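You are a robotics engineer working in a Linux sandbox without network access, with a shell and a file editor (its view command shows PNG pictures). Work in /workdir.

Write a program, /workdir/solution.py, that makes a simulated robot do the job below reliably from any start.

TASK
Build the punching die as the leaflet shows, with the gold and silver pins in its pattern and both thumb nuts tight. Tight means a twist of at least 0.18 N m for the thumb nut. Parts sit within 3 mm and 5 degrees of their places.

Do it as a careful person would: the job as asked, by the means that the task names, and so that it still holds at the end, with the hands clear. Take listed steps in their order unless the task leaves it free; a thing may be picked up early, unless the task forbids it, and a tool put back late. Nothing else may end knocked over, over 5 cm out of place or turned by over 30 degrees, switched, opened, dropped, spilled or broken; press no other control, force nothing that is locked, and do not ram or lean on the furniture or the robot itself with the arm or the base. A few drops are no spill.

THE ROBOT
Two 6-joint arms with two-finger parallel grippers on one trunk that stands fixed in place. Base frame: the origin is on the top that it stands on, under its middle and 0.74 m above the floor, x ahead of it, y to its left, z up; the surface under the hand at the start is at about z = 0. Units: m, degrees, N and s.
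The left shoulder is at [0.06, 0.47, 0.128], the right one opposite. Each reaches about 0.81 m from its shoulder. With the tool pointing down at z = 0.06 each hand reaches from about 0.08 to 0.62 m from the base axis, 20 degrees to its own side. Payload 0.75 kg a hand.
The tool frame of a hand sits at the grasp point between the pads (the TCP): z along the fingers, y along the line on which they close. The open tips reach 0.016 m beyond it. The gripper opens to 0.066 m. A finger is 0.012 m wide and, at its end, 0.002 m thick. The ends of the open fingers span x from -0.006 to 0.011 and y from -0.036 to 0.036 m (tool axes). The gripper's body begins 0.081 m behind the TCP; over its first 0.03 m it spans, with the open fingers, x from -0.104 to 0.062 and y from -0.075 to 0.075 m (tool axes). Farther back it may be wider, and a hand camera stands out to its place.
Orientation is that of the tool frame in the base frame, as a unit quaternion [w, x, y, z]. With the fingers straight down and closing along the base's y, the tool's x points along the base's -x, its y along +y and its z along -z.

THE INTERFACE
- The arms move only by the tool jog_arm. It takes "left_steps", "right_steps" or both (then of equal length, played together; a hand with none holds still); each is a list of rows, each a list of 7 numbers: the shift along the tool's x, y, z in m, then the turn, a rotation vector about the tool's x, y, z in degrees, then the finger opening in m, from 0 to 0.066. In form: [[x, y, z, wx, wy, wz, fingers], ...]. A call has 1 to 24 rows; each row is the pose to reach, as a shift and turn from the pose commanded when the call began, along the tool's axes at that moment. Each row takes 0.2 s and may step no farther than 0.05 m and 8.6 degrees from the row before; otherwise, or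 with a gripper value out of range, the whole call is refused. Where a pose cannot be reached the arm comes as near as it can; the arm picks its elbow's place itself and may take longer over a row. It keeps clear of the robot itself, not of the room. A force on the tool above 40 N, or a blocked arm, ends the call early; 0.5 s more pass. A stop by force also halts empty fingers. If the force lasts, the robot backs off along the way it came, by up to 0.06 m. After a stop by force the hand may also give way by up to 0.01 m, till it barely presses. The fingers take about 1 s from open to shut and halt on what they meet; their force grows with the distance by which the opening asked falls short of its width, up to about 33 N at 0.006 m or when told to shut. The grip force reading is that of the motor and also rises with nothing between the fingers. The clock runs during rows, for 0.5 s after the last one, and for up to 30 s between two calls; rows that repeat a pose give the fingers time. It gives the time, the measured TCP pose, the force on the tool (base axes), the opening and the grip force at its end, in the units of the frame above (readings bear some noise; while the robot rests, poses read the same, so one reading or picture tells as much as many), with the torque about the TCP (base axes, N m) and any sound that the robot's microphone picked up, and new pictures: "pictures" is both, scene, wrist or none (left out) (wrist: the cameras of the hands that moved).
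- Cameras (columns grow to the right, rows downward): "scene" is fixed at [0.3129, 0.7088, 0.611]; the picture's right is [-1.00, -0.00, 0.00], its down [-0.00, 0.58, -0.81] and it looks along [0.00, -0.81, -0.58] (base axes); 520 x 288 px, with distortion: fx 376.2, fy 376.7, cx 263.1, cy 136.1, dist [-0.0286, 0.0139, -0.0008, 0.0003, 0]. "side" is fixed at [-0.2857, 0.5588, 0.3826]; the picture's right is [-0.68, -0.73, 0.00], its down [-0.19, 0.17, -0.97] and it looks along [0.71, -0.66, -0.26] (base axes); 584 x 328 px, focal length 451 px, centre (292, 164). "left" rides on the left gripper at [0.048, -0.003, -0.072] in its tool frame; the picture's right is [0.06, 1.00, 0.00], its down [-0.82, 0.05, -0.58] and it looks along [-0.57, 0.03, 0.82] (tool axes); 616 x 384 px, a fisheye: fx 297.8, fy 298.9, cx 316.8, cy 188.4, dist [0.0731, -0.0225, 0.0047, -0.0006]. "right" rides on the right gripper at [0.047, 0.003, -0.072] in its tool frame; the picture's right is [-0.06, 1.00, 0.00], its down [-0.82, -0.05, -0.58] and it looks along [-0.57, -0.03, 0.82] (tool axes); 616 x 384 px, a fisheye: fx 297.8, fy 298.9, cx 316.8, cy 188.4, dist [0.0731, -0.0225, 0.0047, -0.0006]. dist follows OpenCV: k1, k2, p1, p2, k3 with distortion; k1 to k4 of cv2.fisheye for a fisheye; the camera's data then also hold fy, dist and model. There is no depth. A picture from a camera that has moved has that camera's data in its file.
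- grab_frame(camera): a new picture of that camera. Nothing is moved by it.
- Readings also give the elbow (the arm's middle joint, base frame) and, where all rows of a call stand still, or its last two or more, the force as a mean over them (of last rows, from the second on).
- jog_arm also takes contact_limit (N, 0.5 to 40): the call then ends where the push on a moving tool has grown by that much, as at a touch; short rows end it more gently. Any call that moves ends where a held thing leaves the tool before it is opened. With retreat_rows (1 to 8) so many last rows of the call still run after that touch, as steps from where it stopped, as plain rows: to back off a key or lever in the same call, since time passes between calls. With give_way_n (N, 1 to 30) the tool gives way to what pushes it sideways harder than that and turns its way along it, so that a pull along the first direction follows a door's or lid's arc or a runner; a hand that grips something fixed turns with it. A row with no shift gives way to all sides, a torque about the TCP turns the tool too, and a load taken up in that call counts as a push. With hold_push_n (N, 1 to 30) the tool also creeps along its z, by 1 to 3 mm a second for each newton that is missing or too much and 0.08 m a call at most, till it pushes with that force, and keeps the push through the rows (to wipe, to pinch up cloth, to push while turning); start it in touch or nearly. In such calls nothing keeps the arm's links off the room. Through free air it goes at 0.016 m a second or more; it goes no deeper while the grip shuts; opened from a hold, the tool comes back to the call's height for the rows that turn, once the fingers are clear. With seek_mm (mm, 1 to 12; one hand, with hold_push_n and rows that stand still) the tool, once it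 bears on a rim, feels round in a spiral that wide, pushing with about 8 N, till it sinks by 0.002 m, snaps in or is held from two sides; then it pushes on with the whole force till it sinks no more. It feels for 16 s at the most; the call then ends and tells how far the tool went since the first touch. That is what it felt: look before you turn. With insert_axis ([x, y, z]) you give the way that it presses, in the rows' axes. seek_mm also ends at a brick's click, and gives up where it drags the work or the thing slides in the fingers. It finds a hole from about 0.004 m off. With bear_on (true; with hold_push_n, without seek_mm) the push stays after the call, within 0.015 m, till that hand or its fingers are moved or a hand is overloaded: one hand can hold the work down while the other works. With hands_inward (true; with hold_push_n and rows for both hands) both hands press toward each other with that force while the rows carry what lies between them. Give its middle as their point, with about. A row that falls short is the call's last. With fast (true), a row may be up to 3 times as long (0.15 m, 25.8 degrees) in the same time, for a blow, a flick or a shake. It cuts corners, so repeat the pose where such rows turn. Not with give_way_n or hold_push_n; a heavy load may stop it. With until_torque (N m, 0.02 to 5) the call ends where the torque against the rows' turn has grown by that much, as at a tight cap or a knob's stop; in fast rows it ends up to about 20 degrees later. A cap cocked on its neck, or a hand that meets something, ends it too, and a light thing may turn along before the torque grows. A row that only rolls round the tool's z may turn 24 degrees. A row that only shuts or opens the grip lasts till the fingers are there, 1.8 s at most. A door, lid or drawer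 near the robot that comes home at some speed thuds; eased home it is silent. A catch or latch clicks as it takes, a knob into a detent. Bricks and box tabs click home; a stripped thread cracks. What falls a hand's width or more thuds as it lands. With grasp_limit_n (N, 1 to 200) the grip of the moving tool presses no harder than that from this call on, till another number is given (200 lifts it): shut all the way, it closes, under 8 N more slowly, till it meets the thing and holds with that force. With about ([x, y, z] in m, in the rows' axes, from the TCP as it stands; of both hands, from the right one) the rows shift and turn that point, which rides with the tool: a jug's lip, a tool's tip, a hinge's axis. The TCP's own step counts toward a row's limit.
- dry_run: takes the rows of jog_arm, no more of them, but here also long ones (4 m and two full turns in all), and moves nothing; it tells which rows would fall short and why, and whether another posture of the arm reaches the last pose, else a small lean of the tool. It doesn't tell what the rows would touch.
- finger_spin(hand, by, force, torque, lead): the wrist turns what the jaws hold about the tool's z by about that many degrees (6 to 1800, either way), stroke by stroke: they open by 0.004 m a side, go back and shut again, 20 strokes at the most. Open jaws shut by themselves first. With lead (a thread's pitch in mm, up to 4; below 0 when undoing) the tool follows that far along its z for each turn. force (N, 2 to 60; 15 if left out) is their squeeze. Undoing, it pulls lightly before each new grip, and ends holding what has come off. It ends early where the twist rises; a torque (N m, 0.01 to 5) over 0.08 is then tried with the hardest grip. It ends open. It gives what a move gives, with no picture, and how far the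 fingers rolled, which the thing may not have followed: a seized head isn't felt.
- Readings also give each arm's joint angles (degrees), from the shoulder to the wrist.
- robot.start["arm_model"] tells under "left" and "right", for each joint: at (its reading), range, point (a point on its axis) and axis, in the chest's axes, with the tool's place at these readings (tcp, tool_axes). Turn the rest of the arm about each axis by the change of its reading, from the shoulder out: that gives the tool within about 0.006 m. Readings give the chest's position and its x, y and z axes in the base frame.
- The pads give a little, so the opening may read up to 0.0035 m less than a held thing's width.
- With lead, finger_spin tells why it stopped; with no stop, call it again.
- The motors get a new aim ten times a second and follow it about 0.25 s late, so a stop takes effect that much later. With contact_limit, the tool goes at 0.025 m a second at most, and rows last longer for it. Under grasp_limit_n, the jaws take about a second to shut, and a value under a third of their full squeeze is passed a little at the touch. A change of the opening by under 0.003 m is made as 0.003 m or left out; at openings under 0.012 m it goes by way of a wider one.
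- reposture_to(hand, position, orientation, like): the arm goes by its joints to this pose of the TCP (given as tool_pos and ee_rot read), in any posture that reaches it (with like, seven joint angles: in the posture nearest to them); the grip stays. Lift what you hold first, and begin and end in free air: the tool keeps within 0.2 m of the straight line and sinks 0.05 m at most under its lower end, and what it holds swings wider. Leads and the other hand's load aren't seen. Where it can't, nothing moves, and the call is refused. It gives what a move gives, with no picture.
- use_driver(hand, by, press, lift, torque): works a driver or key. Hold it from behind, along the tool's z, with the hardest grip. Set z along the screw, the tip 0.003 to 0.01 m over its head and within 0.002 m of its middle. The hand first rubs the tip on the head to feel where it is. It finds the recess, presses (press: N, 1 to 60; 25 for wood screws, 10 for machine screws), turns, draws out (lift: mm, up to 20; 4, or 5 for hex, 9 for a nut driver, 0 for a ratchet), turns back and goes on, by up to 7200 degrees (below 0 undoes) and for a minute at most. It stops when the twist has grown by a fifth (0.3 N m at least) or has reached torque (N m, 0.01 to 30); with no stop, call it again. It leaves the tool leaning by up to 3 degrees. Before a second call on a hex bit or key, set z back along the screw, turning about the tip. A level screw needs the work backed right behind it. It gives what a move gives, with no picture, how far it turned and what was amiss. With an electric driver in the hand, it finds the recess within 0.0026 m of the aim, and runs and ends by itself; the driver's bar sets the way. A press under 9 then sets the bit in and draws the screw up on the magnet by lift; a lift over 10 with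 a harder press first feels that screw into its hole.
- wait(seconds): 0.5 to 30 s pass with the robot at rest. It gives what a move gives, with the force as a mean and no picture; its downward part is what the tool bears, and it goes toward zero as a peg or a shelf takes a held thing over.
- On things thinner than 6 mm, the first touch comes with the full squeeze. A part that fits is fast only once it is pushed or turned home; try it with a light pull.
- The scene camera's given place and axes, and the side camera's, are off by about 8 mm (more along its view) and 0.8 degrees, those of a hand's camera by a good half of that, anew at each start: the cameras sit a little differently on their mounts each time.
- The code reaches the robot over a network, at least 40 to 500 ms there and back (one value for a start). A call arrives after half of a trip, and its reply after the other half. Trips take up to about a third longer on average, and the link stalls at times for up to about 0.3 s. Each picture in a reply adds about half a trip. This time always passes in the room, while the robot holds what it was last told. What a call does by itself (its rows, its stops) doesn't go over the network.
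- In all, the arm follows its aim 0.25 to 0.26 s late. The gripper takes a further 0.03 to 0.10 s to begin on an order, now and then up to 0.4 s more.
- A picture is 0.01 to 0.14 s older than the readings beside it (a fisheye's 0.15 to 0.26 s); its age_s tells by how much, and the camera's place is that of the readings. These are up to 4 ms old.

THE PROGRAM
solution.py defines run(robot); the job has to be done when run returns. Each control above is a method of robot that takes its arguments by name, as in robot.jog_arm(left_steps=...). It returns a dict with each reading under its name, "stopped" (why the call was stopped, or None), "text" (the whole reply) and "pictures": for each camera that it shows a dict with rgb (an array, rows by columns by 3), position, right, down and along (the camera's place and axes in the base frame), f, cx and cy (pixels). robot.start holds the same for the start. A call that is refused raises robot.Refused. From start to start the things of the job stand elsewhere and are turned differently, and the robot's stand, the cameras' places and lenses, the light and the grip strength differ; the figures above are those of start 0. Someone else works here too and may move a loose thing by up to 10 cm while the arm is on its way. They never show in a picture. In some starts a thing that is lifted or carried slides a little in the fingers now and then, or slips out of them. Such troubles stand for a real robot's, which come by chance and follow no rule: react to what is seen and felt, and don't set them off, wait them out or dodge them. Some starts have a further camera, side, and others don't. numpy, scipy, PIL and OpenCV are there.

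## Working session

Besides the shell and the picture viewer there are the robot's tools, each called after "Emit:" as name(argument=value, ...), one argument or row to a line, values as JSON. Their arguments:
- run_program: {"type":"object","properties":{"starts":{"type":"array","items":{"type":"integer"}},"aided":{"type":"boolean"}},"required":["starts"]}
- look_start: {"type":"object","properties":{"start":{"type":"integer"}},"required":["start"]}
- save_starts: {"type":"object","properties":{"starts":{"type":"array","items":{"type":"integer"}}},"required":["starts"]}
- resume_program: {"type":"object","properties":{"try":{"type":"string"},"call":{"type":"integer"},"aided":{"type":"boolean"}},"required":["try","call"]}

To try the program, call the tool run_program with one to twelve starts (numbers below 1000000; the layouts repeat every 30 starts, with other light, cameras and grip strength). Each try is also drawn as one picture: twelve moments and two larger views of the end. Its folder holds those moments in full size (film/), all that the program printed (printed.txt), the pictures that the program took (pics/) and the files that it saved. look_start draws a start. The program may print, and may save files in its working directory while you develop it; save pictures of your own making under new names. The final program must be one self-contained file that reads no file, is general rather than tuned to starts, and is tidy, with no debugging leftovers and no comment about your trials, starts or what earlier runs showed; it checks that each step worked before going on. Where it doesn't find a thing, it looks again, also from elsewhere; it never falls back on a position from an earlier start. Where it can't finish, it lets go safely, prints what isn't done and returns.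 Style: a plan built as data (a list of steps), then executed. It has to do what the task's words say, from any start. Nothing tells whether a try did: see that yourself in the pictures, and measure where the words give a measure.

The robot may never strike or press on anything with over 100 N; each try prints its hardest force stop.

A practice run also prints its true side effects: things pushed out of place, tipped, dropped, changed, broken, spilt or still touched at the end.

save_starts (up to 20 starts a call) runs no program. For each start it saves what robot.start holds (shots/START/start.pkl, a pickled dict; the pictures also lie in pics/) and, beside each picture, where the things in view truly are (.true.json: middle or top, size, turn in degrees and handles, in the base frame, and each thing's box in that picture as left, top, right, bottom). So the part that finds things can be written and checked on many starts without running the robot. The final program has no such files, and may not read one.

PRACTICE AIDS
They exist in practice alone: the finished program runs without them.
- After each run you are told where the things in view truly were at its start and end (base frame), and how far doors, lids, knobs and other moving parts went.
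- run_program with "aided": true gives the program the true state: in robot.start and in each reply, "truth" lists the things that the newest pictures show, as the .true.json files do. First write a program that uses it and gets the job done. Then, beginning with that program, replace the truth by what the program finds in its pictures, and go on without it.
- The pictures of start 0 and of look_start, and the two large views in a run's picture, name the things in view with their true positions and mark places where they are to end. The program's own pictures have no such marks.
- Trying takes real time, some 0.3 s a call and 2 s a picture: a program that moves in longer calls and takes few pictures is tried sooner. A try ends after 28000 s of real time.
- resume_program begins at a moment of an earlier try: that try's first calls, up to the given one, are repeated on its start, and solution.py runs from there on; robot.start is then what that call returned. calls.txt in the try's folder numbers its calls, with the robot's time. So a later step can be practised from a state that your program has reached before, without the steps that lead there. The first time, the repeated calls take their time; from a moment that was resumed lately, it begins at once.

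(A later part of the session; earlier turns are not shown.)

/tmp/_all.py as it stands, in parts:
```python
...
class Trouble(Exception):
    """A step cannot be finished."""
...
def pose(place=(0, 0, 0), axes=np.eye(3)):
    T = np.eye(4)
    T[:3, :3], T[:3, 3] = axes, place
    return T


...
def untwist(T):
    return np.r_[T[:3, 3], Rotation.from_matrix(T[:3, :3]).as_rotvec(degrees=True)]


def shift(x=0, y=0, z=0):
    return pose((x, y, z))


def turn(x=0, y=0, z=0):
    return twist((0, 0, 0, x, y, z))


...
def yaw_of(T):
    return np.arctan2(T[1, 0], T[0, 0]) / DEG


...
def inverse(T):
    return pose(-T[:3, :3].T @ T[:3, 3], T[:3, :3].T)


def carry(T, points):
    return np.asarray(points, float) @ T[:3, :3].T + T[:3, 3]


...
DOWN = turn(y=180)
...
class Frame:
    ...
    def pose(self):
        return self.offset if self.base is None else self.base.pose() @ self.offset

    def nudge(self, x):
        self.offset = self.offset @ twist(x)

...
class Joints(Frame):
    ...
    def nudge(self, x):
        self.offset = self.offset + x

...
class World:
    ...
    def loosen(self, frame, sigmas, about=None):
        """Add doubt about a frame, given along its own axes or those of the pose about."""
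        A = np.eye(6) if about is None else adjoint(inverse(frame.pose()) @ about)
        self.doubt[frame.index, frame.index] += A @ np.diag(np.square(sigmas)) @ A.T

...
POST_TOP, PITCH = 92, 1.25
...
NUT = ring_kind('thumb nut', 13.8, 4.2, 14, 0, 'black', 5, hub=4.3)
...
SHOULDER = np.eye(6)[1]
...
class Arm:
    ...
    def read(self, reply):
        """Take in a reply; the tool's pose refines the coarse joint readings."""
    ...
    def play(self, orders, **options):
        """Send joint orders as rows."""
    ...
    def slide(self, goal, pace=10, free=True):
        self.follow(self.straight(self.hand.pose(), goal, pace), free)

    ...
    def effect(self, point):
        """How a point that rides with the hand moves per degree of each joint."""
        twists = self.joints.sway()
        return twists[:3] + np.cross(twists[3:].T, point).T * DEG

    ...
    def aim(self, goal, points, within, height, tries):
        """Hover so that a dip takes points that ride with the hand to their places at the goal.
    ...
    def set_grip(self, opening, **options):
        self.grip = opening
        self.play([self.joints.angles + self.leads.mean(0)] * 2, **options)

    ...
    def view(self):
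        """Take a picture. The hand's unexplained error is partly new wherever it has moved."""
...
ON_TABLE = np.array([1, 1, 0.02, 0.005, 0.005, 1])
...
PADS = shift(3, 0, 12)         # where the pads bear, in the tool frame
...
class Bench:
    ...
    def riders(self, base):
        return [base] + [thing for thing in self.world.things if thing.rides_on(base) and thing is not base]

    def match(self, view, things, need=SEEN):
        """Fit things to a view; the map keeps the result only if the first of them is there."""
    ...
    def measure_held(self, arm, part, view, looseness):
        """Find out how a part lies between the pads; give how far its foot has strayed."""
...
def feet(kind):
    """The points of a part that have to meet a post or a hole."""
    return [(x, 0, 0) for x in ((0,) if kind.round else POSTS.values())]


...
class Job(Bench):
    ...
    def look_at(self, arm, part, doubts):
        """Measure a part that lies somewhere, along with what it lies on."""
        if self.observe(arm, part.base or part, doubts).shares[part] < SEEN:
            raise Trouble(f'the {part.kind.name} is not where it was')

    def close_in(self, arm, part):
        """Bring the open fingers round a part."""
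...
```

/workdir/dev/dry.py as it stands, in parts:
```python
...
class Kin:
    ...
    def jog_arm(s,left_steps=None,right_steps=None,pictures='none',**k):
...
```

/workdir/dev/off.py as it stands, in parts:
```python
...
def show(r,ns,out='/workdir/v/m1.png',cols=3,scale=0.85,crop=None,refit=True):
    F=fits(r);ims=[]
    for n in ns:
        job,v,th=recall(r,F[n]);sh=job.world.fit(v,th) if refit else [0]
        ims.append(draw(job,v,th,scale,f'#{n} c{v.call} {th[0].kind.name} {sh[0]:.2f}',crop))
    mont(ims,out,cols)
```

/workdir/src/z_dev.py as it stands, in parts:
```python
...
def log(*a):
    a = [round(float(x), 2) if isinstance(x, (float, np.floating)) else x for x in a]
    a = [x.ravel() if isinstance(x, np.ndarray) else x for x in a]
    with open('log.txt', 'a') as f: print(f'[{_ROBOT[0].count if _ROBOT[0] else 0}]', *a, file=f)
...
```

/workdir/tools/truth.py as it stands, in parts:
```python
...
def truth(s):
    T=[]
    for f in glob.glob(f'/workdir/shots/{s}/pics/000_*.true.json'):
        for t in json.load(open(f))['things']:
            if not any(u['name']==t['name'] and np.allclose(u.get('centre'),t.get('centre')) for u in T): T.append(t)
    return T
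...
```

```bash
cd /workdir && cat > exp/ledge.py <<'EOF'

def experiment(job, robot):
    arm = job.arms['right']; part = job.riders(arm.hand)[1]; ends = feet(part.kind)
    heading = turn(z=180 * round(yaw_of(inverse(job.die.pose()) @ part.pose()) / 180))
    def goal(*place): return job.die.pose() @ shift(*place) @ heading @ inverse(part.offset)
    def look(tag):
        v = arm.view(); d0 = job.die.pose()
        job.world.loosen(job.die, ON_TABLE * (0.5, 0.5, 1, 1, 1, 0.15)); job.match(v, [job.die])
        job.measure_held(arm, part, v, (0.3, 0.1, 0.3, 0.2, 2, 0.2))
        at = carry(inverse(job.die.pose()) @ part.pose(), ends) - ends @ heading[:3, :3].T
        log('EXP', tag, at, 'die', untwist(inverse(d0) @ job.die.pose())[[0, 1, 5]], 'F', robot.last['right_ft_force'])
        return at
    def wiggle(depth, a0, a4, rows=23):
        start, fall = arm.joints.angles, -arm.effect(arm.hand.pose()[:3, 3])[2]
        order = start + arm.leads.mean(0) + SHOULDER * np.ptp(arm.leads, axis=0) / 2
        orders = []
        for i in range(1, rows + 1):
            w = np.zeros(6); w[0] = a0 * np.sin(2 * np.pi * i / 5.75); w[4] = a4 * np.sin(2 * np.pi * i / 3.83)
            orders.append(order + w + SHOULDER * depth * i / rows / fall[1])
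        arm.play(orders + orders[-1:])
    look('start')
    for a0, a4 in ((0.3, 0.6), (0.5, 1.0)):
      for k, (dx, dy) in enumerate(((0, 0), (1, 0), (-1, 0), (0, 1), (0, -1), (0.5, 0.5))):
        arm.slide(goal(0, 0, 86), 6, free=False)
        arm.aim(goal(dx, dy, 81), carry(part.offset, ends), 0.5, 3.5, 2)
        at = look(f'{a0} {k} aimed {dx} {dy}')
        wiggle(at[:, 2].max() - 76, a0, a4)
        at = look(f'{a0} {k} wiggled')
EOF
./build.py exp 22/8 51 exp/ledge.py
```

```text
resume 022_start8 call 136
```

Emit:
resume_program(
  try="022_start8",
  call=136,
)

```text
start 8: the program ran to its end; ended at 387 s after 69 calls; force stops 0; side effects: die guide is still touched; picture: runs/024_start8/film.png
truly, at the start (base frame, m): guide bar middle [0.409, -0.243, 0.019], turned 10.0 degrees; pin carrier middle [0.428, -0.349, 0.016], turned 10.0 degrees; pressure bar middle [0.419, -0.297, 0.016], turned 10.0 degrees; long punch pin middle [0.424, 0.057, 0.032], turned -85.0 degrees; short punch pin middle [0.421, 0.092, 0.03], turned -85.0 degrees; long punch pin middle [0.427, 0.021, 0.032], turned -85.0 degrees; short punch pin middle [0.43, -0.015, 0.03], turned -85.0 degrees; short punch pin middle [0.438, -0.123, 0.03], turned -85.0 degrees; long punch pin middle [0.432, -0.051, 0.032], turned -85.0 degrees; short punch pin middle [0.441, -0.159, 0.03], turned -85.0 degrees; long punch pin middle [0.435, -0.087, 0.032], turned -85.0 degrees; brass spacer middle [0.394, 0.252, 0.021], turned -94.0 degrees; urethane buffer middle [0.454, 0.248, 0.02], turned -94.0 degrees; brass spacer middle [0.39, 0.192, 0.021], turned -94.0 degrees; urethane buffer middle [0.45, 0.188, 0.02], turned -94.0 degrees; thumb nut middle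 [0.514, 0.244, 0.017], turned 86.0 degrees
truly, at the end (base frame, m): guide bar middle [0.297, -0.025, 0.077], turned 90.0 degrees; pin carrier middle [0.428, -0.349, 0.016], turned 10.0 degrees; pressure bar middle [0.419, -0.297, 0.016], turned 10.0 degrees; long punch pin middle [0.424, 0.057, 0.032], turned -85.0 degrees; short punch pin middle [0.421, 0.092, 0.03], turned -85.0 degrees; long punch pin middle [0.427, 0.021, 0.032], turned -85.0 degrees; short punch pin middle [0.43, -0.015, 0.03], turned -85.0 degrees; short punch pin middle [0.438, -0.123, 0.03], turned -85.0 degrees; long punch pin middle [0.432, -0.051, 0.032], turned -85.0 degrees; short punch pin middle [0.441, -0.159, 0.03], turned -85.0 degrees; long punch pin middle [0.435, -0.087, 0.032], turned -85.0 degrees; brass spacer middle [0.297, 0.096, 0.021], turned -138.0 degrees; urethane buffer middle [0.454, 0.248, 0.02], turned -94.0 degrees; brass spacer middle [0.297, -0.148, 0.021], turned -133.0 degrees; urethane buffer middle [0.45, 0.188, 0.02], turned -94.0 degrees; thumb nut middle [0.514, 0.244, 0.017], turned 86.0 degrees
```

```bash
cd /workdir && grep EXP runs/024_start8/log.txt | tr -s ' '
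```

```text
[137] EXP start [-0.56 -0.42 82.51 -0.53 -0.19 86.42] die [-0.17 0.59 0.05] F [-2.2, -4.3, -3.0]
[141] EXP 0.3 0 aimed 0 0 [-0.25 0.61 77.38 -0.24 -0.58 79.14] die [ 0.09 -0.38 -0.05] F [3.1, 4.9, -3.6]
[143] EXP 0.3 0 wiggled [-0.34 -0.34 68.6 -0.31 -0.56 72.42] die [-0.04 0.42 0.09] F [1.5, 1.7, -0.9]
[147] EXP 0.3 1 aimed 1 0 [-0.13 -0.63 80.95 -0.13 -0.82 81.6 ] die [ 0. -0.11 -0.08] F [-1.0, -5.0, -7.0]
[149] EXP 0.3 1 wiggled [-0.99 -0.08 69.84 -0.94 -0.38 74.93] die [-0.08 0.22 0.05] F [-2.9, -4.7, -2.8]
[153] EXP 0.3 2 aimed -1 0 [-1.58 0.81 83.11 -1.58 0.54 84.02] die [ 0.09 -0.32 0. ] F [0.4, 0.4, -5.0]
[155] EXP 0.3 2 wiggled [-1.02 -0.4 72.52 -1.01 -0.57 75.18] die [-0.25 0.42 0.03] F [0.1, -0.8, -1.9]
[159] EXP 0.3 3 aimed 0 1 [ 0. 0.35 83.02 0. 0.39 83.41] die [ 0.08 -0.12 -0.09] F [2.2, 2.5, -4.2]
[161] EXP 0.3 3 wiggled [ 0.28 0.47 81.79 0.28 0.29 82.11] die [-0.05 -0.03 0.07] F [-3.4, -7.5, 6.3]
[164] EXP 0.3 4 aimed 0 -1 [ 0.33 -0.74 85.01 0.33 -1.29 85.29] die [ 0.02 0.18 -0.13] F [-0.1, -0.1, 0.5]
[166] EXP 0.3 4 wiggled [-0.27 -0.52 71.05 -0.23 -0.84 75.11] die [-0.09 -0.13 0.1 ] F [-0.2, 0.2, -1.0]
[170] EXP 0.3 5 aimed 0.5 0.5 [ 0.37 0.03 84.35 0.37 0.06 83.56] die [-0.11 -0.03 0.03] F [2.0, 0.9, -0.2]
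[172] EXP 0.3 5 wiggled [-1.08 0.17 67.96 -1.01 0.29 73.71] die [-0.07 0.17 -0.01] F [-1.0, -4.8, -4.1]
[175] EXP 0.5 0 aimed 0 0 [ 0.43 -0.28 86.12 0.43 -0.3 85.51] die [-0.06 -0.04 -0.01] F [-0.4, -1.8, -3.4]
[177] EXP 0.5 0 wiggled [-0.15 -0.47 70.76 -0.14 -0.69 73.28] die [ 0.26 0.05 -0.01] F [-0.4, -1.5, -1.9]
[181] EXP 0.5 1 aimed 1 0 [ 0.27 -0.75 84.21 0.28 -0.91 83.5 ] die [-0.05 -0.16 0.02] F [-1.2, -5.4, -5.8]
[183] EXP 0.5 1 wiggled [ 0.28 0.54 81.96 0.28 0.35 82.66] die [-0.04 0.44 0. ] F [-3.6, -9.2, 8.3]
[185] EXP 0.5 2 aimed -1 0 [-1.01 0.56 85.27 -1.01 0.43 85.18] die [-0.04 -0.41 -0.05] F [3.9, 5.9, -3.5]
[187] EXP 0.5 2 wiggled [-0.99 -0.07 70.55 -0.96 0.37 74.02] die [0.1 0.14 0.07] F [2.0, 3.1, -1.3]
[191] EXP 0.5 3 aimed 0 1 [ 0.07 0.73 86.79 0.09 0.47 83.89] die [-0.1 -0.08 -0.02] F [2.9, 1.3, -3.7]
[193] EXP 0.5 3 wiggled [-0.46 0.29 68. -0.37 0.41 74.84] die [0.03 0.27 0.03] F [1.0, 0.2, -1.6]
[197] EXP 0.5 4 aimed 0 -1 [ 0.01 -0.73 85.89 0.01 -1.36 87.33] die [-0.12 -0.15 -0.13] F [-1.0, -2.5, -4.8]
[199] EXP 0.5 4 wiggled [ 0.2 -0.46 71.34 0.22 -0.76 74.16] die [-0.12 0.1 0.1 ] F [0.3, -0.5, -2.6]
[203] EXP 0.5 5 aimed 0.5 0.5 [ 0.48 0.01 87.15 0.49 0.44 84.94] die [ 0.11 -0.13 -0. ] F [3.1, 2.3, -1.4]
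[205] EXP 0.5 5 wiggled [-0.58 0.53 66.81 -0.46 0.39 74.6 ] die [ 0.01 -0.02 0.05] F [-2.1, -4.9, -3.4]
```

```bash
cd /workdir && ls runs/022_start11 | grep -v "^v[0-9]" ; grep -n -E "STEP|nut at|spun|TROUBLE|seated|mounted" runs/022_start11/log.txt | tail -48 | cut -c1-170 | tr -s ' '; python3 - <<'EOF'
import pickle
f=open('/workdir/runs/022_start11/truth.pkl','rb');last={}
try:
    while True:
        c,t=pickle.load(f)
        if c>590:
            for th in t:
                if ('nut' in th['name'] or 'pressure' in th['name']) and th['centre'][2]>0.07:
                    k=th['name']+str(th['centre'][1]>0);s=str([th[q] for q in ('centre','size','foot_top_z') if q in th])
                    if s!=last.get(k): print(c,th['name'],s,th.get('yaw'),[q for q in th if q not in ('name','centre','size','yaw','foot_top_z')])
                    last[k]=s
except EOFError: pass
EOF
```

```text
calls.txt
checks.pkl
film
film.png
fits.pkl
log.txt
moves.pkl
pics
printed.txt
solution.py
truth.pkl
646:[503] mounted 0.69 [ 0.08 -0.04 0.83 0. 0.01 -0. ]
647:[503] STEP 23 mount silver pin left pin carrier 12.7 8 -29 t 1000.7 real 910.74 04:14:21
677:[526] seated 4.13
679:[529] mounted 0.71 [-0.02 -0.24 1.05 0.02 -0. -0. ]
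680:[529] STEP 24 mount pressure bar right die 0 92 75 t 1048.5 real 979.41 04:15:30
803:[605] seated 0.57
805:[608] mounted 0.61 [-0.03 -0.54 -0.93 0.01 -0.01 -0.01]
806:[608] STEP 25 mount thumb nut left die 121.9 92 89 t 1181.4 real 1135.44 04:18:06
834:[632] mounted 0.93 [-0.15 -0.14 -0.37 0. -0.01 0. ]
835:[632] STEP 26 mount thumb nut right die -121.9 92 89 t 1230.1 real 1178.83 04:18:49
879:[672] TROUBLE the thumb nut has slipped
900:[688] mounted 0.93 [0.24 0.01 0.15 0. 0.01 0. ]
901:[688] STEP 27 screw right 83.8 0.3 t 1340.8 real 1285.51 04:20:36
910:[695] nut at 89.0 0.26
913:[696] spun 576.0 False [ -0.14 0.71 19.02 -94.83 -151.99 0.16] 41.5 [54.98 12.22 97.97 -2.38 69.92 27.41]
927:[707] nut at 86.87 0.24
930:[708] spun 576.0 False [ 0.21 2.15 22.26 -95.51 -152.56 -1.58] 62.6 [54.59 11.56 98.69 -1.2 69.11 26.83]
942:[718] nut at 85.33 0.22
945:[719] spun 441.0 False [ -0.42 1.01 22.43 132.22 122.11 0.52] 66.0 [54.73 11.58 98.87 -1.9 68.8 57.63]
956:[728] nut at 83.87 0.22
957:[728] STEP 28 screw left 75 0.3 t 1536.5 real 1487.78 04:23:58
966:[737] nut at 89.17 0.28
969:[738] spun 576.0 False [ 0.17 0.25 20.29 -179.53 6.06 -1.32] 63.5 [-56.14 19.78 86.17 -2.94 76.08 38.78]
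979:[746] nut at 87.0 0.28
982:[747] spun 576.0 False [ -0.62 -0.22 27.27 -179.84 6.99 0.33] 63.5 [-56.03 19.07 86.28 -3.24 75.7 39.69]
1000:[760] nut at 85.39 0.26
1003:[761] spun 491.0 False [ -0.79 0.32 29.06 -100.54 148.19 0.29] 63.5 [-55.95 19.45 85.61 -3.4 76.71 146.97]
1012:[769] nut at 83.93 0.25
1015:[770] spun 576.0 False [ 1.14 0.44 22.96 -170.27 54.55 -0.74] 63.2 [-55.79 19.88 86.58 -3.62 75.78 70.99]
1024:[778] nut at 82.12 0.24
1027:[779] spun 167.0 True [ -0.51 0.43 22.89 -150.78 97.29 -1.21] 41.5 [-56.24 19.8 86.82 -2.82 75.14 100.5 ]
1028:[779] STEP 29 screw right 75 0.3 t 1876.3 real 1931.12 04:31:22
1042:[792] nut at 83.66 0.21
1045:[793] spun 576.0 False [ -3.93 4.98 21.26 -72.67 -162.24 -1.22] 64.2 [54.96 12.37 98.4 -1.96 70.92 11.53]
1054:[801] nut at 82.19 0.22
1057:[802] spun 48.0 True [ -1.52 0.85 21.46 -76.35 -162.19 -0.08] 42.2 [55.04 12.13 98.7 -2.6 69.33 13.93]
1058:[802] STEP 30 screw left 75 0.3 t 2008.4 real 2095.17 04:34:06
1069:[812] nut at 81.72 0.23
1072:[813] spun 77.0 False [ -5.14 -15.47 23.2 119.21 -134.6 0.14] 0.0 [-54.71 21.49 84.19 -3.31 74.92 133.67]
1084:[823] nut at 81.56 0.24
1087:[824] spun 76.0 False [ -5.84 -16.35 24.49 91.79 -154.54 0.22] 0.0 [-54.84 21.27 84.29 -3.39 74.92 154.69]
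1096:[833] nut at 81.53 0.23
1099:[834] spun 76.0 False [ -4.39 -15.32 24.03 109.79 -142.42 1.28] 0.0 [-55.29 20.86 85.03 -2.61 74.73 139.9 ]
1110:[843] nut at 81.57 0.23
1113:[844] spun 77.0 False [ -2.58 -15.61 27.23 139.77 -112.24 0.74] 0.0 [-55.28 19.82 86.01 -2.64 74.3 112.21]
1122:[852] nut at 81.64 0.23
1125:[853] spun 196.0 True [-14.69 1.85 26.94 179.45 2.56 -1. ] 66.0 [-58.03 19.79 86.21 -2.89 74.12 29.91]
1126:[853] STEP 31 stand_clear t 2250.0 real 2310.59 04:37:41
600 pressure bar [[0.297, -0.024, 0.088], [0.274, 0.024, 0.008], [0.081, 0.094]] 90.0 ['tilt']
608 pressure bar [[0.298, -0.025, 0.079], [0.274, 0.024, 0.008], [0.075, 0.083]] 90.0 ['tilt']
622 thumb nut [[0.23, 0.098, 0.118], [0.028, 0.028, 0.014], [0.11, 0.125]] 60.0 ['tilt']
624 thumb nut [[0.298, 0.097, 0.104], [0.028, 0.028, 0.014], [0.097, 0.111]] 60.0 ['tilt']
629 thumb nut [[0.297, 0.097, 0.097], [0.028, 0.028, 0.014], [0.09, 0.104]] 60.0 ['tilt']
741 thumb nut [[0.297, 0.097, 0.095], [0.028, 0.028, 0.014], [0.088, 0.102]] -141.0 ['tilt']
750 thumb nut [[0.297, 0.097, 0.093], [0.028, 0.028, 0.014], [0.086, 0.1]] 11.0 ['tilt']
764 thumb nut [[0.297, 0.097, 0.092], [0.028, 0.028, 0.014], [0.085, 0.099]] -126.0 ['tilt']
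773 pressure bar [[0.297, -0.025, 0.079], [0.274, 0.024, 0.008], [0.075, 0.084]] 90.0 ['tilt']
773 thumb nut [[0.297, 0.097, 0.09], [0.028, 0.028, 0.014], [0.083, 0.097]] 17.0 ['tilt']
784 pressure bar [[0.297, -0.025, 0.079], [0.274, 0.024, 0.008], [0.074, 0.085]] 90.0 ['tilt']
784 thumb nut [[0.297, 0.097, 0.089], [0.028, 0.028, 0.014], [0.082, 0.096]] -168.0 ['tilt']
796 pressure bar [[0.297, -0.025, 0.078], [0.274, 0.024, 0.008], [0.074, 0.083]] 90.0 ['tilt']
816 pressure bar [[0.296, -0.025, 0.078], [0.274, 0.024, 0.008], [0.074, 0.083]] 90.0 ['tilt']
816 thumb nut [[0.295, 0.098, 0.089], [0.028, 0.028, 0.014], [0.082, 0.096]] -167.0 ['tilt']
828 pressure bar [[0.295, -0.025, 0.078], [0.274, 0.024, 0.008], [0.074, 0.083]] 91.0 ['tilt']
828 thumb nut [[0.294, 0.098, 0.089], [0.028, 0.028, 0.014], [0.082, 0.096]] -167.0 ['tilt']
837 pressure bar [[0.294, -0.024, 0.078], [0.274, 0.024, 0.008], [0.074, 0.083]] 91.0 ['tilt']
837 thumb nut [[0.292, 0.098, 0.089], [0.028, 0.028, 0.014], [0.082, 0.096]] -166.0 ['tilt']
847 pressure bar [[0.293, -0.024, 0.078], [0.274, 0.024, 0.008], [0.074, 0.083]] 92.0 ['tilt']
847 thumb nut [[0.29, 0.098, 0.089], [0.028, 0.028, 0.014], [0.082, 0.096]] -166.0 ['tilt']
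```

```bash
cd /workdir && cat > exp/nut.py <<'EOF'

def roll(arm, degrees):
    count = int(np.ceil(abs(degrees) / 22))
    steps = [[0, 0, 0, 0, 0, float(a), arm.grip / 1000] for a in np.r_[np.linspace(0, degrees, count + 1)[1:], degrees]]
    reply = arm.read(arm.robot.jog_arm(**{arm.name + '_steps': steps}, pictures='none'))
    arm.told = arm.told + np.eye(6)[5] * degrees
    if reply['stopped']: raise Trouble(reply['stopped'])
    return reply

def strokes(self, hand, down_to, limit):
    arm = self.arms[hand]
    nut, = (part for part in self.riders(self.die) if part.kind is NUT and part.offset[0, 3] * arm.side > 0)
    self.world.loosen(nut, (0, 0, 0.6, 0, 0, 0))
    self.close_in(arm, nut)
    seat = inverse(PADS) @ shift(3)
    for stroke in range(10):
        arm.set_grip(40)
        roll(arm, -150 - arm.joints.angles[5])
        self.world.loosen(nut, (0, 0, 0.3, 0, 0, 0))
        self.look_at(arm, nut, (0.3, 2))
        def hold():
            T = nut.pose() @ shift(z=9) @ DOWN @ seat
            return T @ turn(z=yaw_of(inverse(T) @ arm.hand.pose()))
        log('EXP', hand, stroke, 'nut z', nut.offset[2, 3], 'hand off', untwist(inverse(hold()) @ arm.hand.pose()), 'die', untwist(self.die.pose())[[0, 1, 5]])
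        if nut.offset[2, 3] < down_to: break
        arm.aim(hold(), [(0, 0, 12)], 0.5, 0, 3)
        log('EXP    aimed', untwist(inverse(hold()) @ arm.hand.pose()))
        arm.set_grip(0)
        tight = False
        fine = nut.offset[2, 3] < 84.2
        for seg in range(10 if fine else 3):
            r = roll(arm, 30 if fine else 100)
            log('EXP       ', arm.joints.angles[5], 'lag', (arm.told - arm.joints.angles)[5], 'M', r[hand + '_moment'], 'F', r[hand + '_ft_force'], 'w', arm.opening, untwist(inverse(hold()) @ arm.hand.pose())[:3])
            nut.nudge(np.array([0, 0, -(30 if fine else 100) / 360 * PITCH, 0, 0, 0]))
            tight += abs(r[hand + '_moment'][2]) > limit
            if tight > 2: break
        if tight > 2: break
    arm.set_grip(40)
    arm.slide(shift(z=30) @ arm.hand.pose(), free=False)
    self.look_at(arm, nut, (0.3, 2))
    log('EXP end', nut.offset[2, 3], 'die', untwist(self.die.pose())[[0, 1, 5]])

def experiment(job, robot):
    strokes(job, 'right', 84.3, 0.3)
    strokes(job, 'left', 70, 0.3)
    strokes(job, 'right', 70, 0.3)
    strokes(job, 'left', 70, 0.3)
EOF
grep "fit#" runs/022_start11/log.txt | awk '$1=="[688]"'; sed -n '/STEP 24/,/STEP 25/p' runs/022_start11/log.txt | grep -v -E "aim|step" | tr -s ' ' | cut -c1-150
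```

```text
[688]  fit#188 die:0.90 guide :0.93 pin ca:0.64 pressu:0.85 thumb :0.93 prior 1.1 n 272
[529] STEP 24 mount pressure bar right die 0 92 75 t 1048.5 real 979.41 04:15:30
[529] pick pressure bar 0.75 [ 23.62 16.2 108.63 -2.05 54.57 22.59]
[533] fit#146 pressu:0.98 prior 1.6 n 113
[535] fit#147 pressu:0.98 prior 1.2 n 110
[538] dip 11.9 told 9.9 left 3.53
[539] dip 11.9 told 13.43 left 1.14
[540] dip 11.9 told 13.9 left -0.06
[541] fit#148 pressu:0.96 prior 0.8 n 111
[541] closed in [ 0.11 -0.45 0.34 -0.11 -0.16 -0.07]
[542] grip 23.6
[544] fit#149 pressu:0.97 prior 0.5 n 111
[544] held [-0.01 -0.12 4.5 ] [-0.3 -0.14 -0.17 -0.3 -0.07 0.09] w 23.6
[544] thread pressure bar 0.96 [ 62.95 32.9 68.27 -1.82 78.07 -28.7 ]
[547] fit#150 die:0.95 guide :0.79 pin ca:0.95 silver:0.69 gold p:0.69 silver:0.76 prior 1.8 n 321
[547] fit#151 pressu:0.96 prior 1.3 n 110
[547] held [ 1.1 -0.11 3.53] [ 1.11 -0.13 -0.47 1.1 0.15 -1.46] w 23.6
[556] dip 13.97 told 11.97 left 10.0
[557] dip 13.97 told 14.97 left 10.0
[558] fit#152 pressu:0.96 prior 0.7 n 110
[558] held [ 1.62 -0.11 3.63] [ 0.53 0.03 0.87 0.51 -0.03 -0.67] w 23.6
[558] dipped 0 [ 0.56 -0.36 1.16 0.57 -0.7 2.02]
[560] fit#153 die:0.84 guide :0.82 pin ca:0.95 gold p:0.53 silver:0.69 gold p:0.70 silver:0.67 prior 1.2 n 327
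[560] fit#154 pressu:0.96 prior 0.5 n 110
[560] held [ 2.1 -0.12 3.4 ] [ 0.49 -0.02 -0.18 0.49 0.02 -0.28] w 23.6
[577] dip 10.77 told 8.77 left 9.87
[578] dip 10.77 told 11.77 left 9.88
[579] fit#155 pressu:0.94 prior 0.5 n 110
[579] held [ 2.4 -0.12 3.5 ] [ 0.31 0.01 0.89 0.29 -0.01 -0.69] w 23.6
[579] dipped 1 [-0.86 -1.38 1.34 -0.85 -1.23 1.87]
[581] fit#156 die:0.67 guide :0.81 pin ca:0.95 gold p:0.50 silver:0.74 gold p:0.72 silver:0.72 prior 0.6 n 289
[581] fit#157 pressu:0.97 prior 0.3 n 110
[581] held [ 2.69 -0.13 3.32] [ 0.29 -0.04 -0.23 0.29 0.02 -0.15] w 23.6
[599] dip 13.99 told 11.99 left 0.36
[600] fit#158 pressu:0.88 prior 0.5 n 101
[600] held [ 2.82 -0.11 3.47] [ 0.14 0.02 0.54 0.12 0.01 -0.24] w 23.6
[600] dipped 2 [ 1.18 0.45 -10.31 1.21 0.58 -6.3 ]
[602] dip 3.15 told 1.15 left 1.08
[603] dip 3.15 told 2.24 left 0.96
[604] dip 3.15 told 3.24 left 0.86
[605] dip 3.15 told 4.24 left 0.57
[605] seated 0.57
[608] fit#159 die:0.87 pressu:0.61 prior 2.1 n 215
[608] mounted 0.61 [-0.03 -0.54 -0.93 0.01 -0.01 -0.01]
[608] STEP 25 mount thumb nut left die 121.9 92 89 t 1181.4 real 1135.44 04:18:06
```

```bash
cd /workdir && ./build.py exp 22/11 188 exp/nut.py && python3 - <<'EOF'
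exec(open('/workdir/dev/off.py').read())
show('22/11',[148,149,151,152,154,158],cols=2,scale=1.3)
EOF
```

```text
resume 022_start11 call 688
```

View /workdir/v/m1.png

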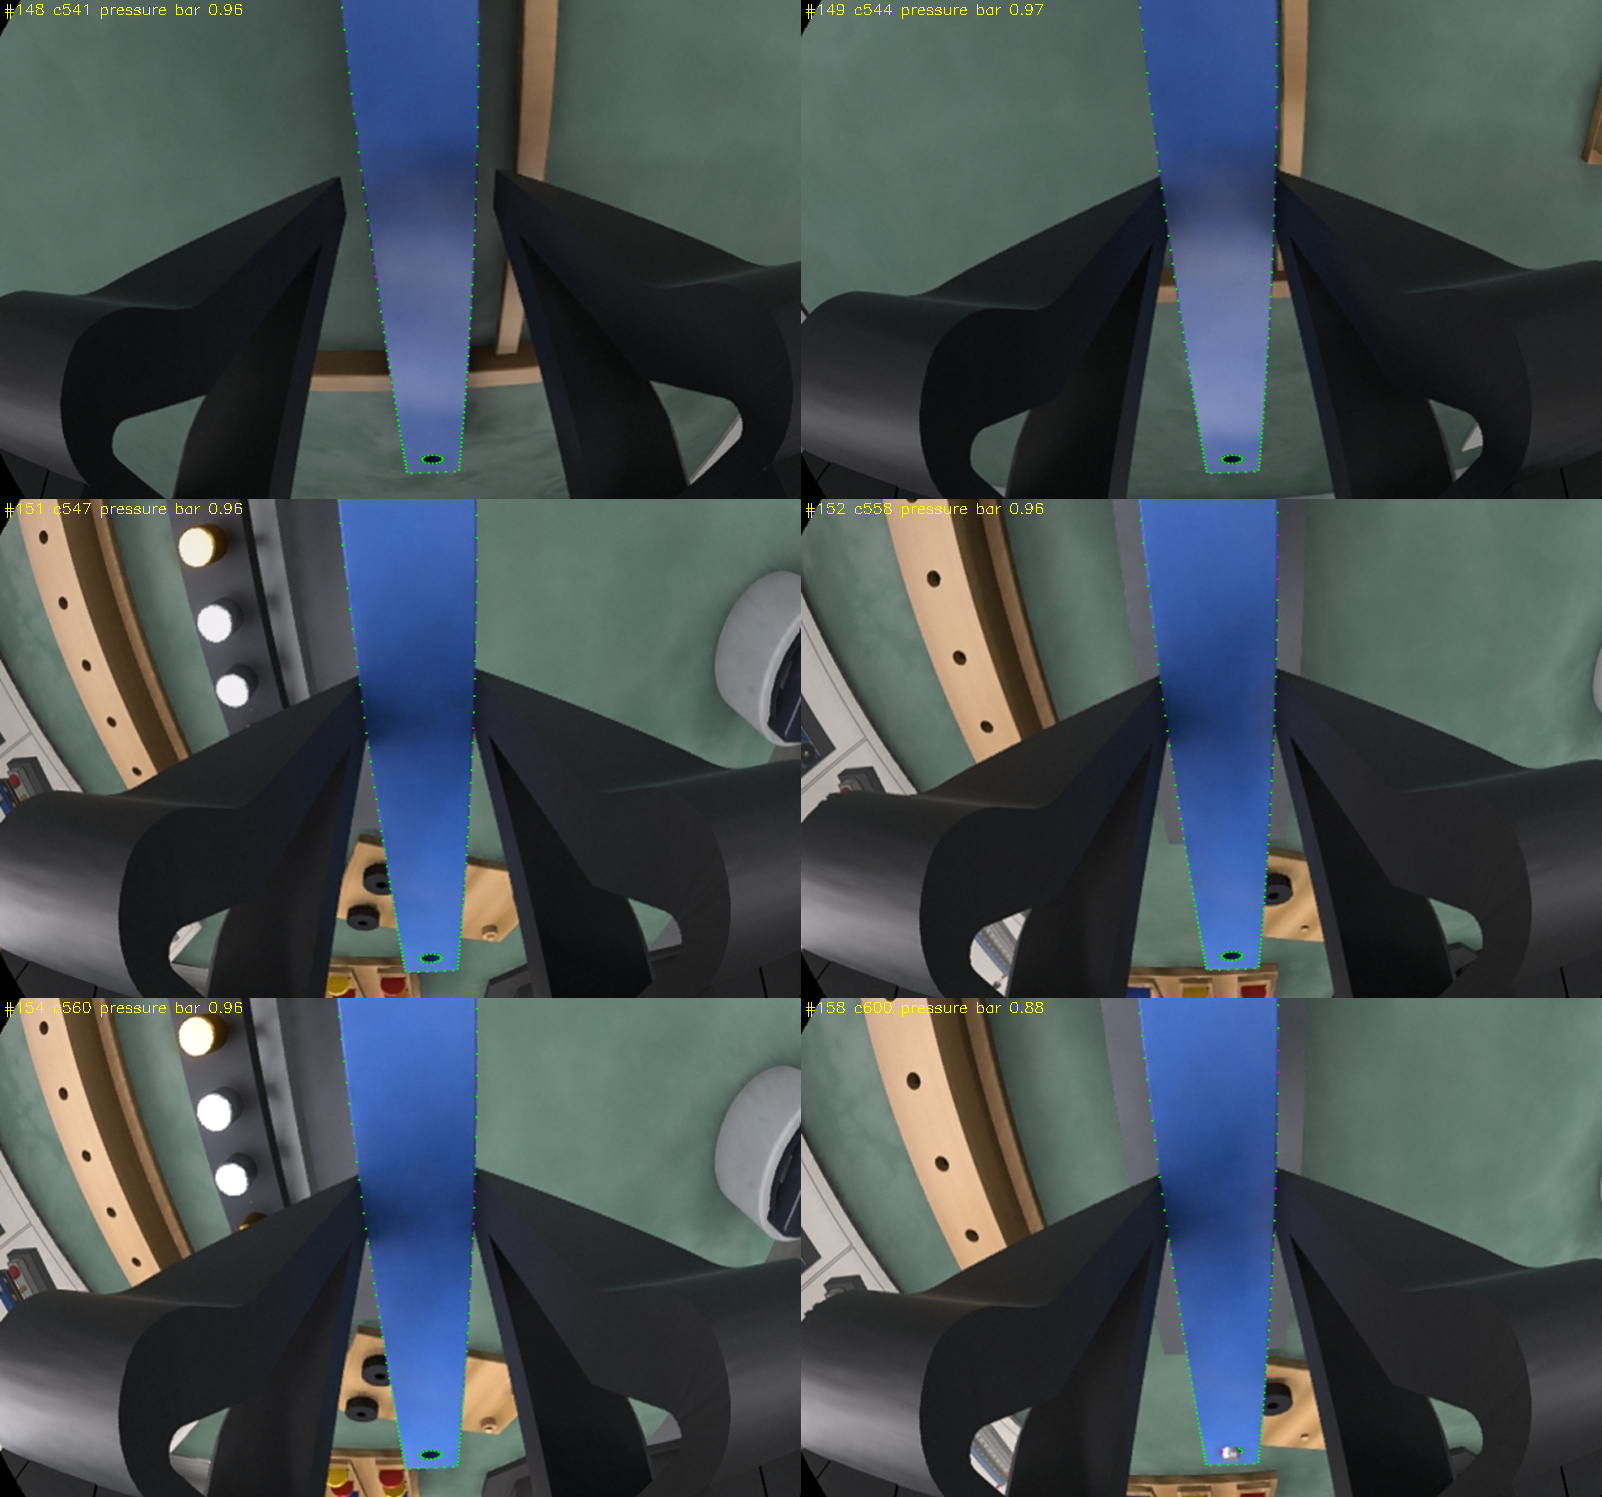

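Emit:
resume_program(
  try="022_start11",
  call=688,
  aided=true,
)

```text
start 11: the program ran to its end; ended at 1652 s after 157 calls; force stops 0; side effects: none; picture: runs/025_start11/film.png
truly, at the start (base frame, m): guide bar middle [0.416, -0.266, 0.019], turned -1.0 degrees; pin carrier middle [0.415, -0.374, 0.016], turned -1.0 degrees; pressure bar middle [0.415, -0.321, 0.016], turned -1.0 degrees; long punch pin middle [0.41, 0.084, 0.032], turned -89.0 degrees; short punch pin middle [0.409, 0.12, 0.03], turned -89.0 degrees; long punch pin middle [0.41, 0.048, 0.032], turned -89.0 degrees; short punch pin middle [0.411, 0.012, 0.03], turned -89.0 degrees; short punch pin middle [0.412, -0.096, 0.03], turned -89.0 degrees; long punch pin middle [0.411, -0.024, 0.032], turned -89.0 degrees; short punch pin middle [0.413, -0.132, 0.03], turned -89.0 degrees; long punch pin middle [0.412, -0.06, 0.032], turned -89.0 degrees; brass spacer middle [0.178, 0.27, 0.021], turned -111.0 degrees; urethane buffer middle [0.233, 0.248, 0.02], turned -111.0 degrees; brass spacer middle [0.156, 0.214, 0.021], turned -111.0 degrees; urethane buffer middle [0.211, 0.192, 0.02], turned -111.0 degrees; thumb nut middle [0.289, 0.226, 0.017], turned 69.0 degrees
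truly, at the end (base frame, m): guide bar middle [0.304, -0.026, 0.03], turned 87.0 degrees; pin carrier middle [0.304, -0.026, 0.061], turned 87.0 degrees; pressure bar middle [0.304, -0.026, 0.079], turned 87.0 degrees; long punch pin middle [0.308, 0.062, 0.049], turned -108.0 degrees; short punch pin middle [0.307, 0.037, 0.051], turned -109.0 degrees; long punch pin middle [0.305, 0.012, 0.049], turned -108.0 degrees; short punch pin middle [0.304, -0.014, 0.051], turned -138.0 degrees; short punch pin middle [0.303, -0.038, 0.051], turned -78.0 degrees; long punch pin middle [0.301, -0.064, 0.049], turned -78.0 degrees; short punch pin middle [0.3, -0.089, 0.051], turned -78.0 degrees; long punch pin middle [0.299, -0.114, 0.049], turned -78.0 degrees; brass spacer middle [0.311, 0.096, 0.02], turned -124.0 degrees; urethane buffer middle [0.311, 0.096, 0.047], turned -123.0 degrees; brass spacer middle [0.297, -0.148, 0.021], turned -137.0 degrees; urethane buffer middle [0.298, -0.148, 0.047], turned -154.0 degrees; thumb nut middle [0.311, 0.096, 0.089], turned -158.0 degrees
failed at -1 Trouble('stopped in row 3 (left hand): the held thing left the tool; the commanded pose is now the measured one')
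```

```bash
cd /workdir && grep EXP runs/025_start11/log.txt | tr -s ' ' | cut -c1-170
```

```text
[699] EXP right 0 nut z 90.11 hand off [ 0.61 -0.07 0.36 0.01 -0.05 0. ] die [297.36 -24.66 89.67]
[701] EXP aimed [ 0.38 -0.06 -0.17 -0.01 -0.12 -0. ]
[703] EXP -50.26 lag 0.19 M [0.02, 0.06, 0.03] F [-1.2, -0.9, 0.1] w 27.0 [ 0.35 0.17 -0.13]
[704] EXP 49.49 lag 0.44 M [-0.14, 0.04, 0.05] F [0.8, 0.6, 0.3] w 27.0 [ 0.47 0.12 -0.09]
[705] EXP 149.62 lag 0.31 M [0.03, 0.06, 0.06] F [-0.3, -0.8, -2.1] w 27.0 [ 0.45 -0.01 -0.25]
[708] EXP right 1 nut z 89.41 hand off [ 1.42 -0.09 -1.02 -0.03 0.22 0. ] die [297.35 -24.6 89.68]
[709] EXP aimed [-0.01 -0.16 -1.2 -0.01 -0.24 -0. ]
[711] EXP -50.38 lag 0.5 M [0.07, -0.1, 0.02] F [1.4, 0.0, -5.3] w 27.0 [-0.22 -0.15 -1.18]
[712] EXP 49.64 lag 0.48 M [0.05, -0.05, 0.08] F [-0.7, -2.2, -1.2] w 27.0 [-0.15 0.06 -1.43]
[713] EXP 149.92 lag 0.2 M [0.1, -0.06, 0.07] F [-0.9, -1.9, -0.5] w 27.0 [-0. 0.08 -1.55]
[716] EXP right 2 nut z 88.34 hand off [ 0.89 -0.46 -2.83 -0.09 -0.04 -0. ] die [297.38 -24.66 89.7 ]
[719] EXP aimed [ 1.03 -0.93 -1.56 -0.08 -0.22 -0. ]
[721] EXP -50.36 lag 0.46 M [0.04, -0.1, 0.03] F [-2.3, -4.4, -0.7] w 27.0 [ 1.12 0.14 -1.23]
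[722] EXP 49.64 lag 0.46 M [-0.09, -0.03, 0.0] F [-1.5, -1.7, -1.1] w 27.0 [ 1.11 0.3 -1.33]
[723] EXP 149.81 lag 0.29 M [0.0, 0.13, 0.02] F [0.7, 0.5, -0.7] w 27.0 [ 1.15 0.07 -1.44]
[726] EXP right 3 nut z 87.31 hand off [ 1.95 -0.68 -2.87 -0.06 -0.11 -0. ] die [297.15 -24.62 89.71]
[728] EXP aimed [ 0.1 -0.01 -1. -0.47 -0.91 -0. ]
[730] EXP -50.3 lag 0.26 M [0.0, 0.07, 0.03] F [2.2, 2.6, -0.1] w 27.0 [-0.17 -0.29 -0.92]
[731] EXP 49.51 lag 0.45 M [0.11, 0.03, 0.03] F [0.1, -1.3, 0.2] w 27.0 [-0.44 0.22 -1.17]
[732] EXP 149.82 lag 0.14 M [-0.08, 0.16, 0.01] F [1.3, 1.4, -1.4] w 27.0 [ 0.07 0.37 -1.32]
[735] EXP right 4 nut z 86.43 hand off [ 0.8 -0.16 -2.33 -0.34 -0.66 -0. ] die [297.25 -24.48 89.72]
[737] EXP aimed [ 0.49 0.02 -2.85 -0.41 -0.8 -0. ]
[739] EXP -49.98 lag 0.09 M [0.06, -0.07, 0.05] F [-2.2, -2.6, -3.5] w 27.0 [ 0.39 -0.24 -2.94]
[740] EXP 49.82 lag 0.29 M [-0.06, 0.09, 0.04] F [-1.4, -1.1, -0.4] w 27.0 [-0.03 0.18 -3.34]
[741] EXP 149.84 lag 0.27 M [-0.04, 0.21, 0.03] F [0.3, -1.6, 0.5] w 27.0 [ 0.46 0.47 -3.46]
[744] EXP right 5 nut z 85.32 hand off [ 0.71 -0.56 -5.11 -0.38 -0.82 -0. ] die [297.21 -24.57 89.71]
[744] EXP aimed [ 0.71 -0.56 -5.11 -0.38 -0.82 -0. ]
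[746] EXP -50.0 lag 0.12 M [0.04, 0.07, 0.02] F [-2.0, -4.4, 0.3] w 27.0 [ 0.69 -0.35 -5.13]
[747] EXP 49.8 lag 0.32 M [-0.02, 0.09, 0.05] F [-0.7, -2.0, 0.0] w 27.0 [ 0.41 0.29 -5.3 ]
[748] EXP 149.91 lag 0.2 M [-0.07, 0.15, 0.05] F [0.5, 0.1, -0.1] w 26.7 [ 0.94 0.25 -5.43]
[751] EXP right 6 nut z 84.29 hand off [ 1.22 -1.06 -6.99 -0.33 -0.69 -0. ] die [297.29 -24.55 89.72]
[754] EXP end 84.32 die [297.28 -24.46 89.72]
[767] EXP left 0 nut z 89.18 hand off [ 0.11 -0.39 0.07 0.13 -0.08 0. ] die [297.48 -24.2 89.81]
[767] EXP aimed [ 0.11 -0.39 0.07 0.13 -0.08 0. ]
[769] EXP -49.92 lag 0.5 M [0.21, 0.1, 0.01] F [0.7, -3.2, 1.9] w 27.0 [ 0.37 -0.05 0.29]
[770] EXP 50.26 lag 0.32 M [0.14, 0.12, 0.02] F [1.7, -3.9, -0.5] w 27.0 [ 0.26 -0.12 0.25]
[771] EXP 150.19 lag 0.39 M [0.05, 0.02, 0.04] F [-2.1, 0.0, 0.1] w 27.0 [0.18 0.04 0.3 ]
[774] EXP left 1 nut z 88.3 hand off [ 0.22 -0.28 -0.32 0.09 -0.04 0. ] die [297.52 -24.2 89.82]
[774] EXP aimed [ 0.22 -0.28 -0.32 0.09 -0.04 0. ]
[776] EXP -50.54 lag 0.5 M [0.1, 0.1, 0.02] F [0.3, -3.0, -0.1] w 27.0 [ 0.37 0.06 -0.02]
[777] EXP 49.28 lag 0.69 M [0.08, 0.08, 0.07] F [0.9, -2.1, -0.3] w 27.0 [ 0.35 -0.02 -0.36]
[778] EXP 149.5 lag 0.46 M [0.04, 0.12, 0.06] F [1.2, -3.2, -0.4] w 27.0 [ 0.33 -0.03 -0.41]
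[781] EXP left 2 nut z 87.66 hand off [ 0.08 -0.05 -0.57 0.12 0.01 -0. ] die [297.56 -24.26 89.82]
[781] EXP aimed [ 0.08 -0.05 -0.57 0.12 0.01 -0. ]
[783] EXP -50.51 lag 0.47 M [0.02, 0.04, 0.04] F [0.0, -2.2, -0.1] w 27.0 [ 0.16 0.11 -0.27]
[784] EXP 49.37 lag 0.59 M [0.15, 0.16, 0.03] F [1.2, -3.9, 0.1] w 27.0 [ 0.17 0.07 -0.04]
[785] EXP 149.19 lag 0.77 M [0.1, 0.13, 0.02] F [1.7, -3.2, 0.6] w 27.0 [ 0.24 -0.04 -0.08]
[788] EXP left 3 nut z 86.67 hand off [ 0.13 0.02 -0.75 0.14 0.09 -0. ] die [297.67 -24.43 89.82]
[788] EXP aimed [ 0.13 0.02 -0.75 0.14 0.09 -0. ]
[790] EXP -50.31 lag 0.39 M [-0.01, 0.07, 0.05] F [-0.6, -0.3, 0.0] w 27.0 [ 0.28 0.17 -0.45]
[791] EXP 49.58 lag 0.5 M [-0.11, -0.02, 0.06] F [-0.8, 0.6, -1.1] w 27.0 [ 0.42 -0.36 -0.59]
[792] EXP 149.57 lag 0.51 M [0.09, 0.11, 0.05] F [1.5, -3.8, -0.2] w 27.0 [-0.15 -0.1 -0.64]
[795] EXP left 4 nut z 85.63 hand off [-0.18 -0.19 -1.31 0.11 0.09 -0. ] die [297.45 -24.34 89.84]
[795] EXP aimed [-0.18 -0.19 -1.31 0.11 0.09 -0. ]
[797] EXP -50.09 lag 0.18 M [0.01, 0.02, 0.04] F [0.4, -3.0, -1.9] w 27.0 [ 0.16 0.2 -1.1 ]
[798] EXP 49.59 lag 0.5 M [0.13, 0.13, 0.06] F [1.2, -2.6, 0.3] w 27.0 [ 0.32 -0.14 -1.12]
[799] EXP 149.77 lag 0.32 M [-0.12, -0.05, 0.04] F [0.0, -0.9, 0.5] w 27.0 [ 0.22 -0.25 -1.17]
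[802] EXP left 5 nut z 84.63 hand off [-0.06 0.26 -1.99 -0.07 0.14 0. ] die [297.56 -24.33 89.8 ]
[802] EXP aimed [-0.06 0.26 -1.99 -0.07 0.14 0. ]
[804] EXP -50.64 lag 0.4 M [0.19, 0.08, 0.03] F [1.4, -3.5, 0.0] w 27.0 [ 0.11 0.27 -2.08]
[805] EXP 49.12 lag 0.64 M [-0.13, 0.07, 0.06] F [-0.7, -0.6, 0.6] w 27.0 [ 0.44 0. -2.21]
[806] EXP 149.38 lag 0.38 M [0.04, 0.11, 0.05] F [1.7, -3.7, 1.1] w 27.0 [ 0.31 -0.04 -2.08]
[809] EXP left 6 nut z 83.69 hand off [-0.05 -0.39 -2.64 0.09 0.26 -0. ] die [297.64 -24.5 89.79]
[809] EXP aimed [-0.05 -0.39 -2.64 0.09 0.26 -0. ]
[811] EXP -120.43 lag 0.69 M [-0.05, 0.02, 0.05] F [-1.2, 1.0, 0.3] w 27.0 [ 0.11 0.09 -2.61]
[812] EXP -90.32 lag 0.57 M [0.12, 0.14, 0.07] F [0.3, -0.7, -0.6] w 27.0 [ 0.16 0.13 -2.73]
[813] EXP -60.31 lag 0.57 M [-0.03, -0.01, 0.02] F [-1.8, 0.5, 0.0] w 27.0 [ 0.22 0.16 -2.74]
[814] EXP -30.3 lag 0.56 M [0.11, 0.12, 0.01] F [0.5, -2.8, 3.6] w 27.0 [ 0.33 0.24 -2.73]
[815] EXP -0.21 lag 0.47 M [-0.08, 0.1, 0.07] F [-0.6, 0.8, 0.1] w 27.0 [ 0.42 0.16 -2.73]
[816] EXP 29.98 lag 0.28 M [0.04, 0.17, 0.02] F [0.1, -1.6, -0.4] w 27.0 [ 0.47 0.06 -2.73]
[817] EXP 60.09 lag 0.17 M [-0.11, 0.02, 0.02] F [-0.9, 0.8, 0.0] w 27.0 [ 0.44 -0.06 -2.84]
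[818] EXP 89.69 lag 0.56 M [0.06, 0.12, 0.05] F [0.2, -1.2, -0.4] w 27.0 [ 0.36 -0.15 -2.85]
[819] EXP 119.7 lag 0.56 M [0.2, 0.11, 0.05] F [0.2, -3.0, -0.5] w 27.0 [ 0.25 -0.19 -2.86]
[820] EXP 149.66 lag 0.59 M [-0.06, 0.0, 0.04] F [-0.2, 0.1, -0.2] w 27.0 [ 0.18 -0.07 -2.85]
[823] EXP left 7 nut z 82.6 hand off [ 0.53 -0.42 -3.17 0.04 0.51 -0. ] die [297.51 -24.26 89.79]
[824] EXP aimed [ 0.22 -0.44 -1.45 -0.06 0.32 0. ]
[826] EXP -120.22 lag 0.6 M [0.18, 0.17, 0.04] F [0.3, -1.5, 0.4] w 27.0 [-0.09 0.02 -0.94]
[827] EXP -90.22 lag 0.6 M [0.1, 0.13, 0.03] F [0.2, -0.5, 0.0] w 27.0 [-0.02 0.18 -1.05]
[828] EXP -60.4 lag 0.77 M [-0.02, -0.01, 0.08] F [-1.3, 1.1, -1.6] w 27.0 [ 0.07 0.05 -1.16]
[829] EXP -30.4 lag 0.77 M [0.07, 0.03, 0.06] F [0.4, -2.8, -0.5] w 27.0 [ 0.1 0.05 -1.14]
[830] EXP -0.1 lag 0.48 M [-0.01, -0.01, 0.12] F [-1.4, 0.3, 0.6] w 27.0 [ 0.13 0.02 -1.15]
[831] EXP 29.66 lag 0.71 M [0.15, 0.09, 0.1] F [1.8, -3.0, 1.4] w 27.0 [ 0.08 0. -1.15]
[832] EXP 59.46 lag 0.92 M [0.09, 0.05, 0.14] F [0.6, -1.8, -0.6] w 27.0 [ 0.11 0.02 -1.24]
[833] EXP 89.49 lag 0.89 M [0.05, 0.08, 0.08] F [1.6, -2.4, 2.5] w 27.0 [ 0.12 -0. -1.26]
[834] EXP 118.67 lag 1.71 M [-0.05, -0.07, 0.28] F [1.2, -0.3, 0.0] w 26.4 [ 0.46 -0.07 -1.37]
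[835] EXP 148.98 lag 1.4 M [0.09, -0.07, 0.24] F [3.4, -6.1, -1.3] w 27.0 [ 2.77 -0.55 -1.63]
[838] EXP left 8 nut z 81.74 hand off [ 0.95 -3.03 -1.3 0.14 0.93 -0. ] die [297.5 -24.34 89.75]
[839] EXP aimed [ 0.18 0.19 -1.41 -0.79 0.67 0. ]
[841] EXP -121.01 lag 1.49 M [-0.05, -0.11, 0.34] F [-2.5, -0.4, 0.4] w 26.7 [ 0.66 -0.15 -1.27]
[842] EXP -89.98 lag 0.46 M [-0.05, 0.01, 0.08] F [-4.4, -2.9, 1.2] w 24.2 [ 7.48 0.15 -1.85]
[843] EXP -61.0 lag 1.48 M [0.08, 0.12, 0.25] F [-13.7, 8.1, 11.0] w 18.9 [11.78 -0.18 -2.03]
[844] EXP -30.21 lag 0.69 M [-0.05, 0.02, 0.12] F [-9.1, 16.2, 2.4] w 6.8 [ 5.55 4.64 -1.83]
```

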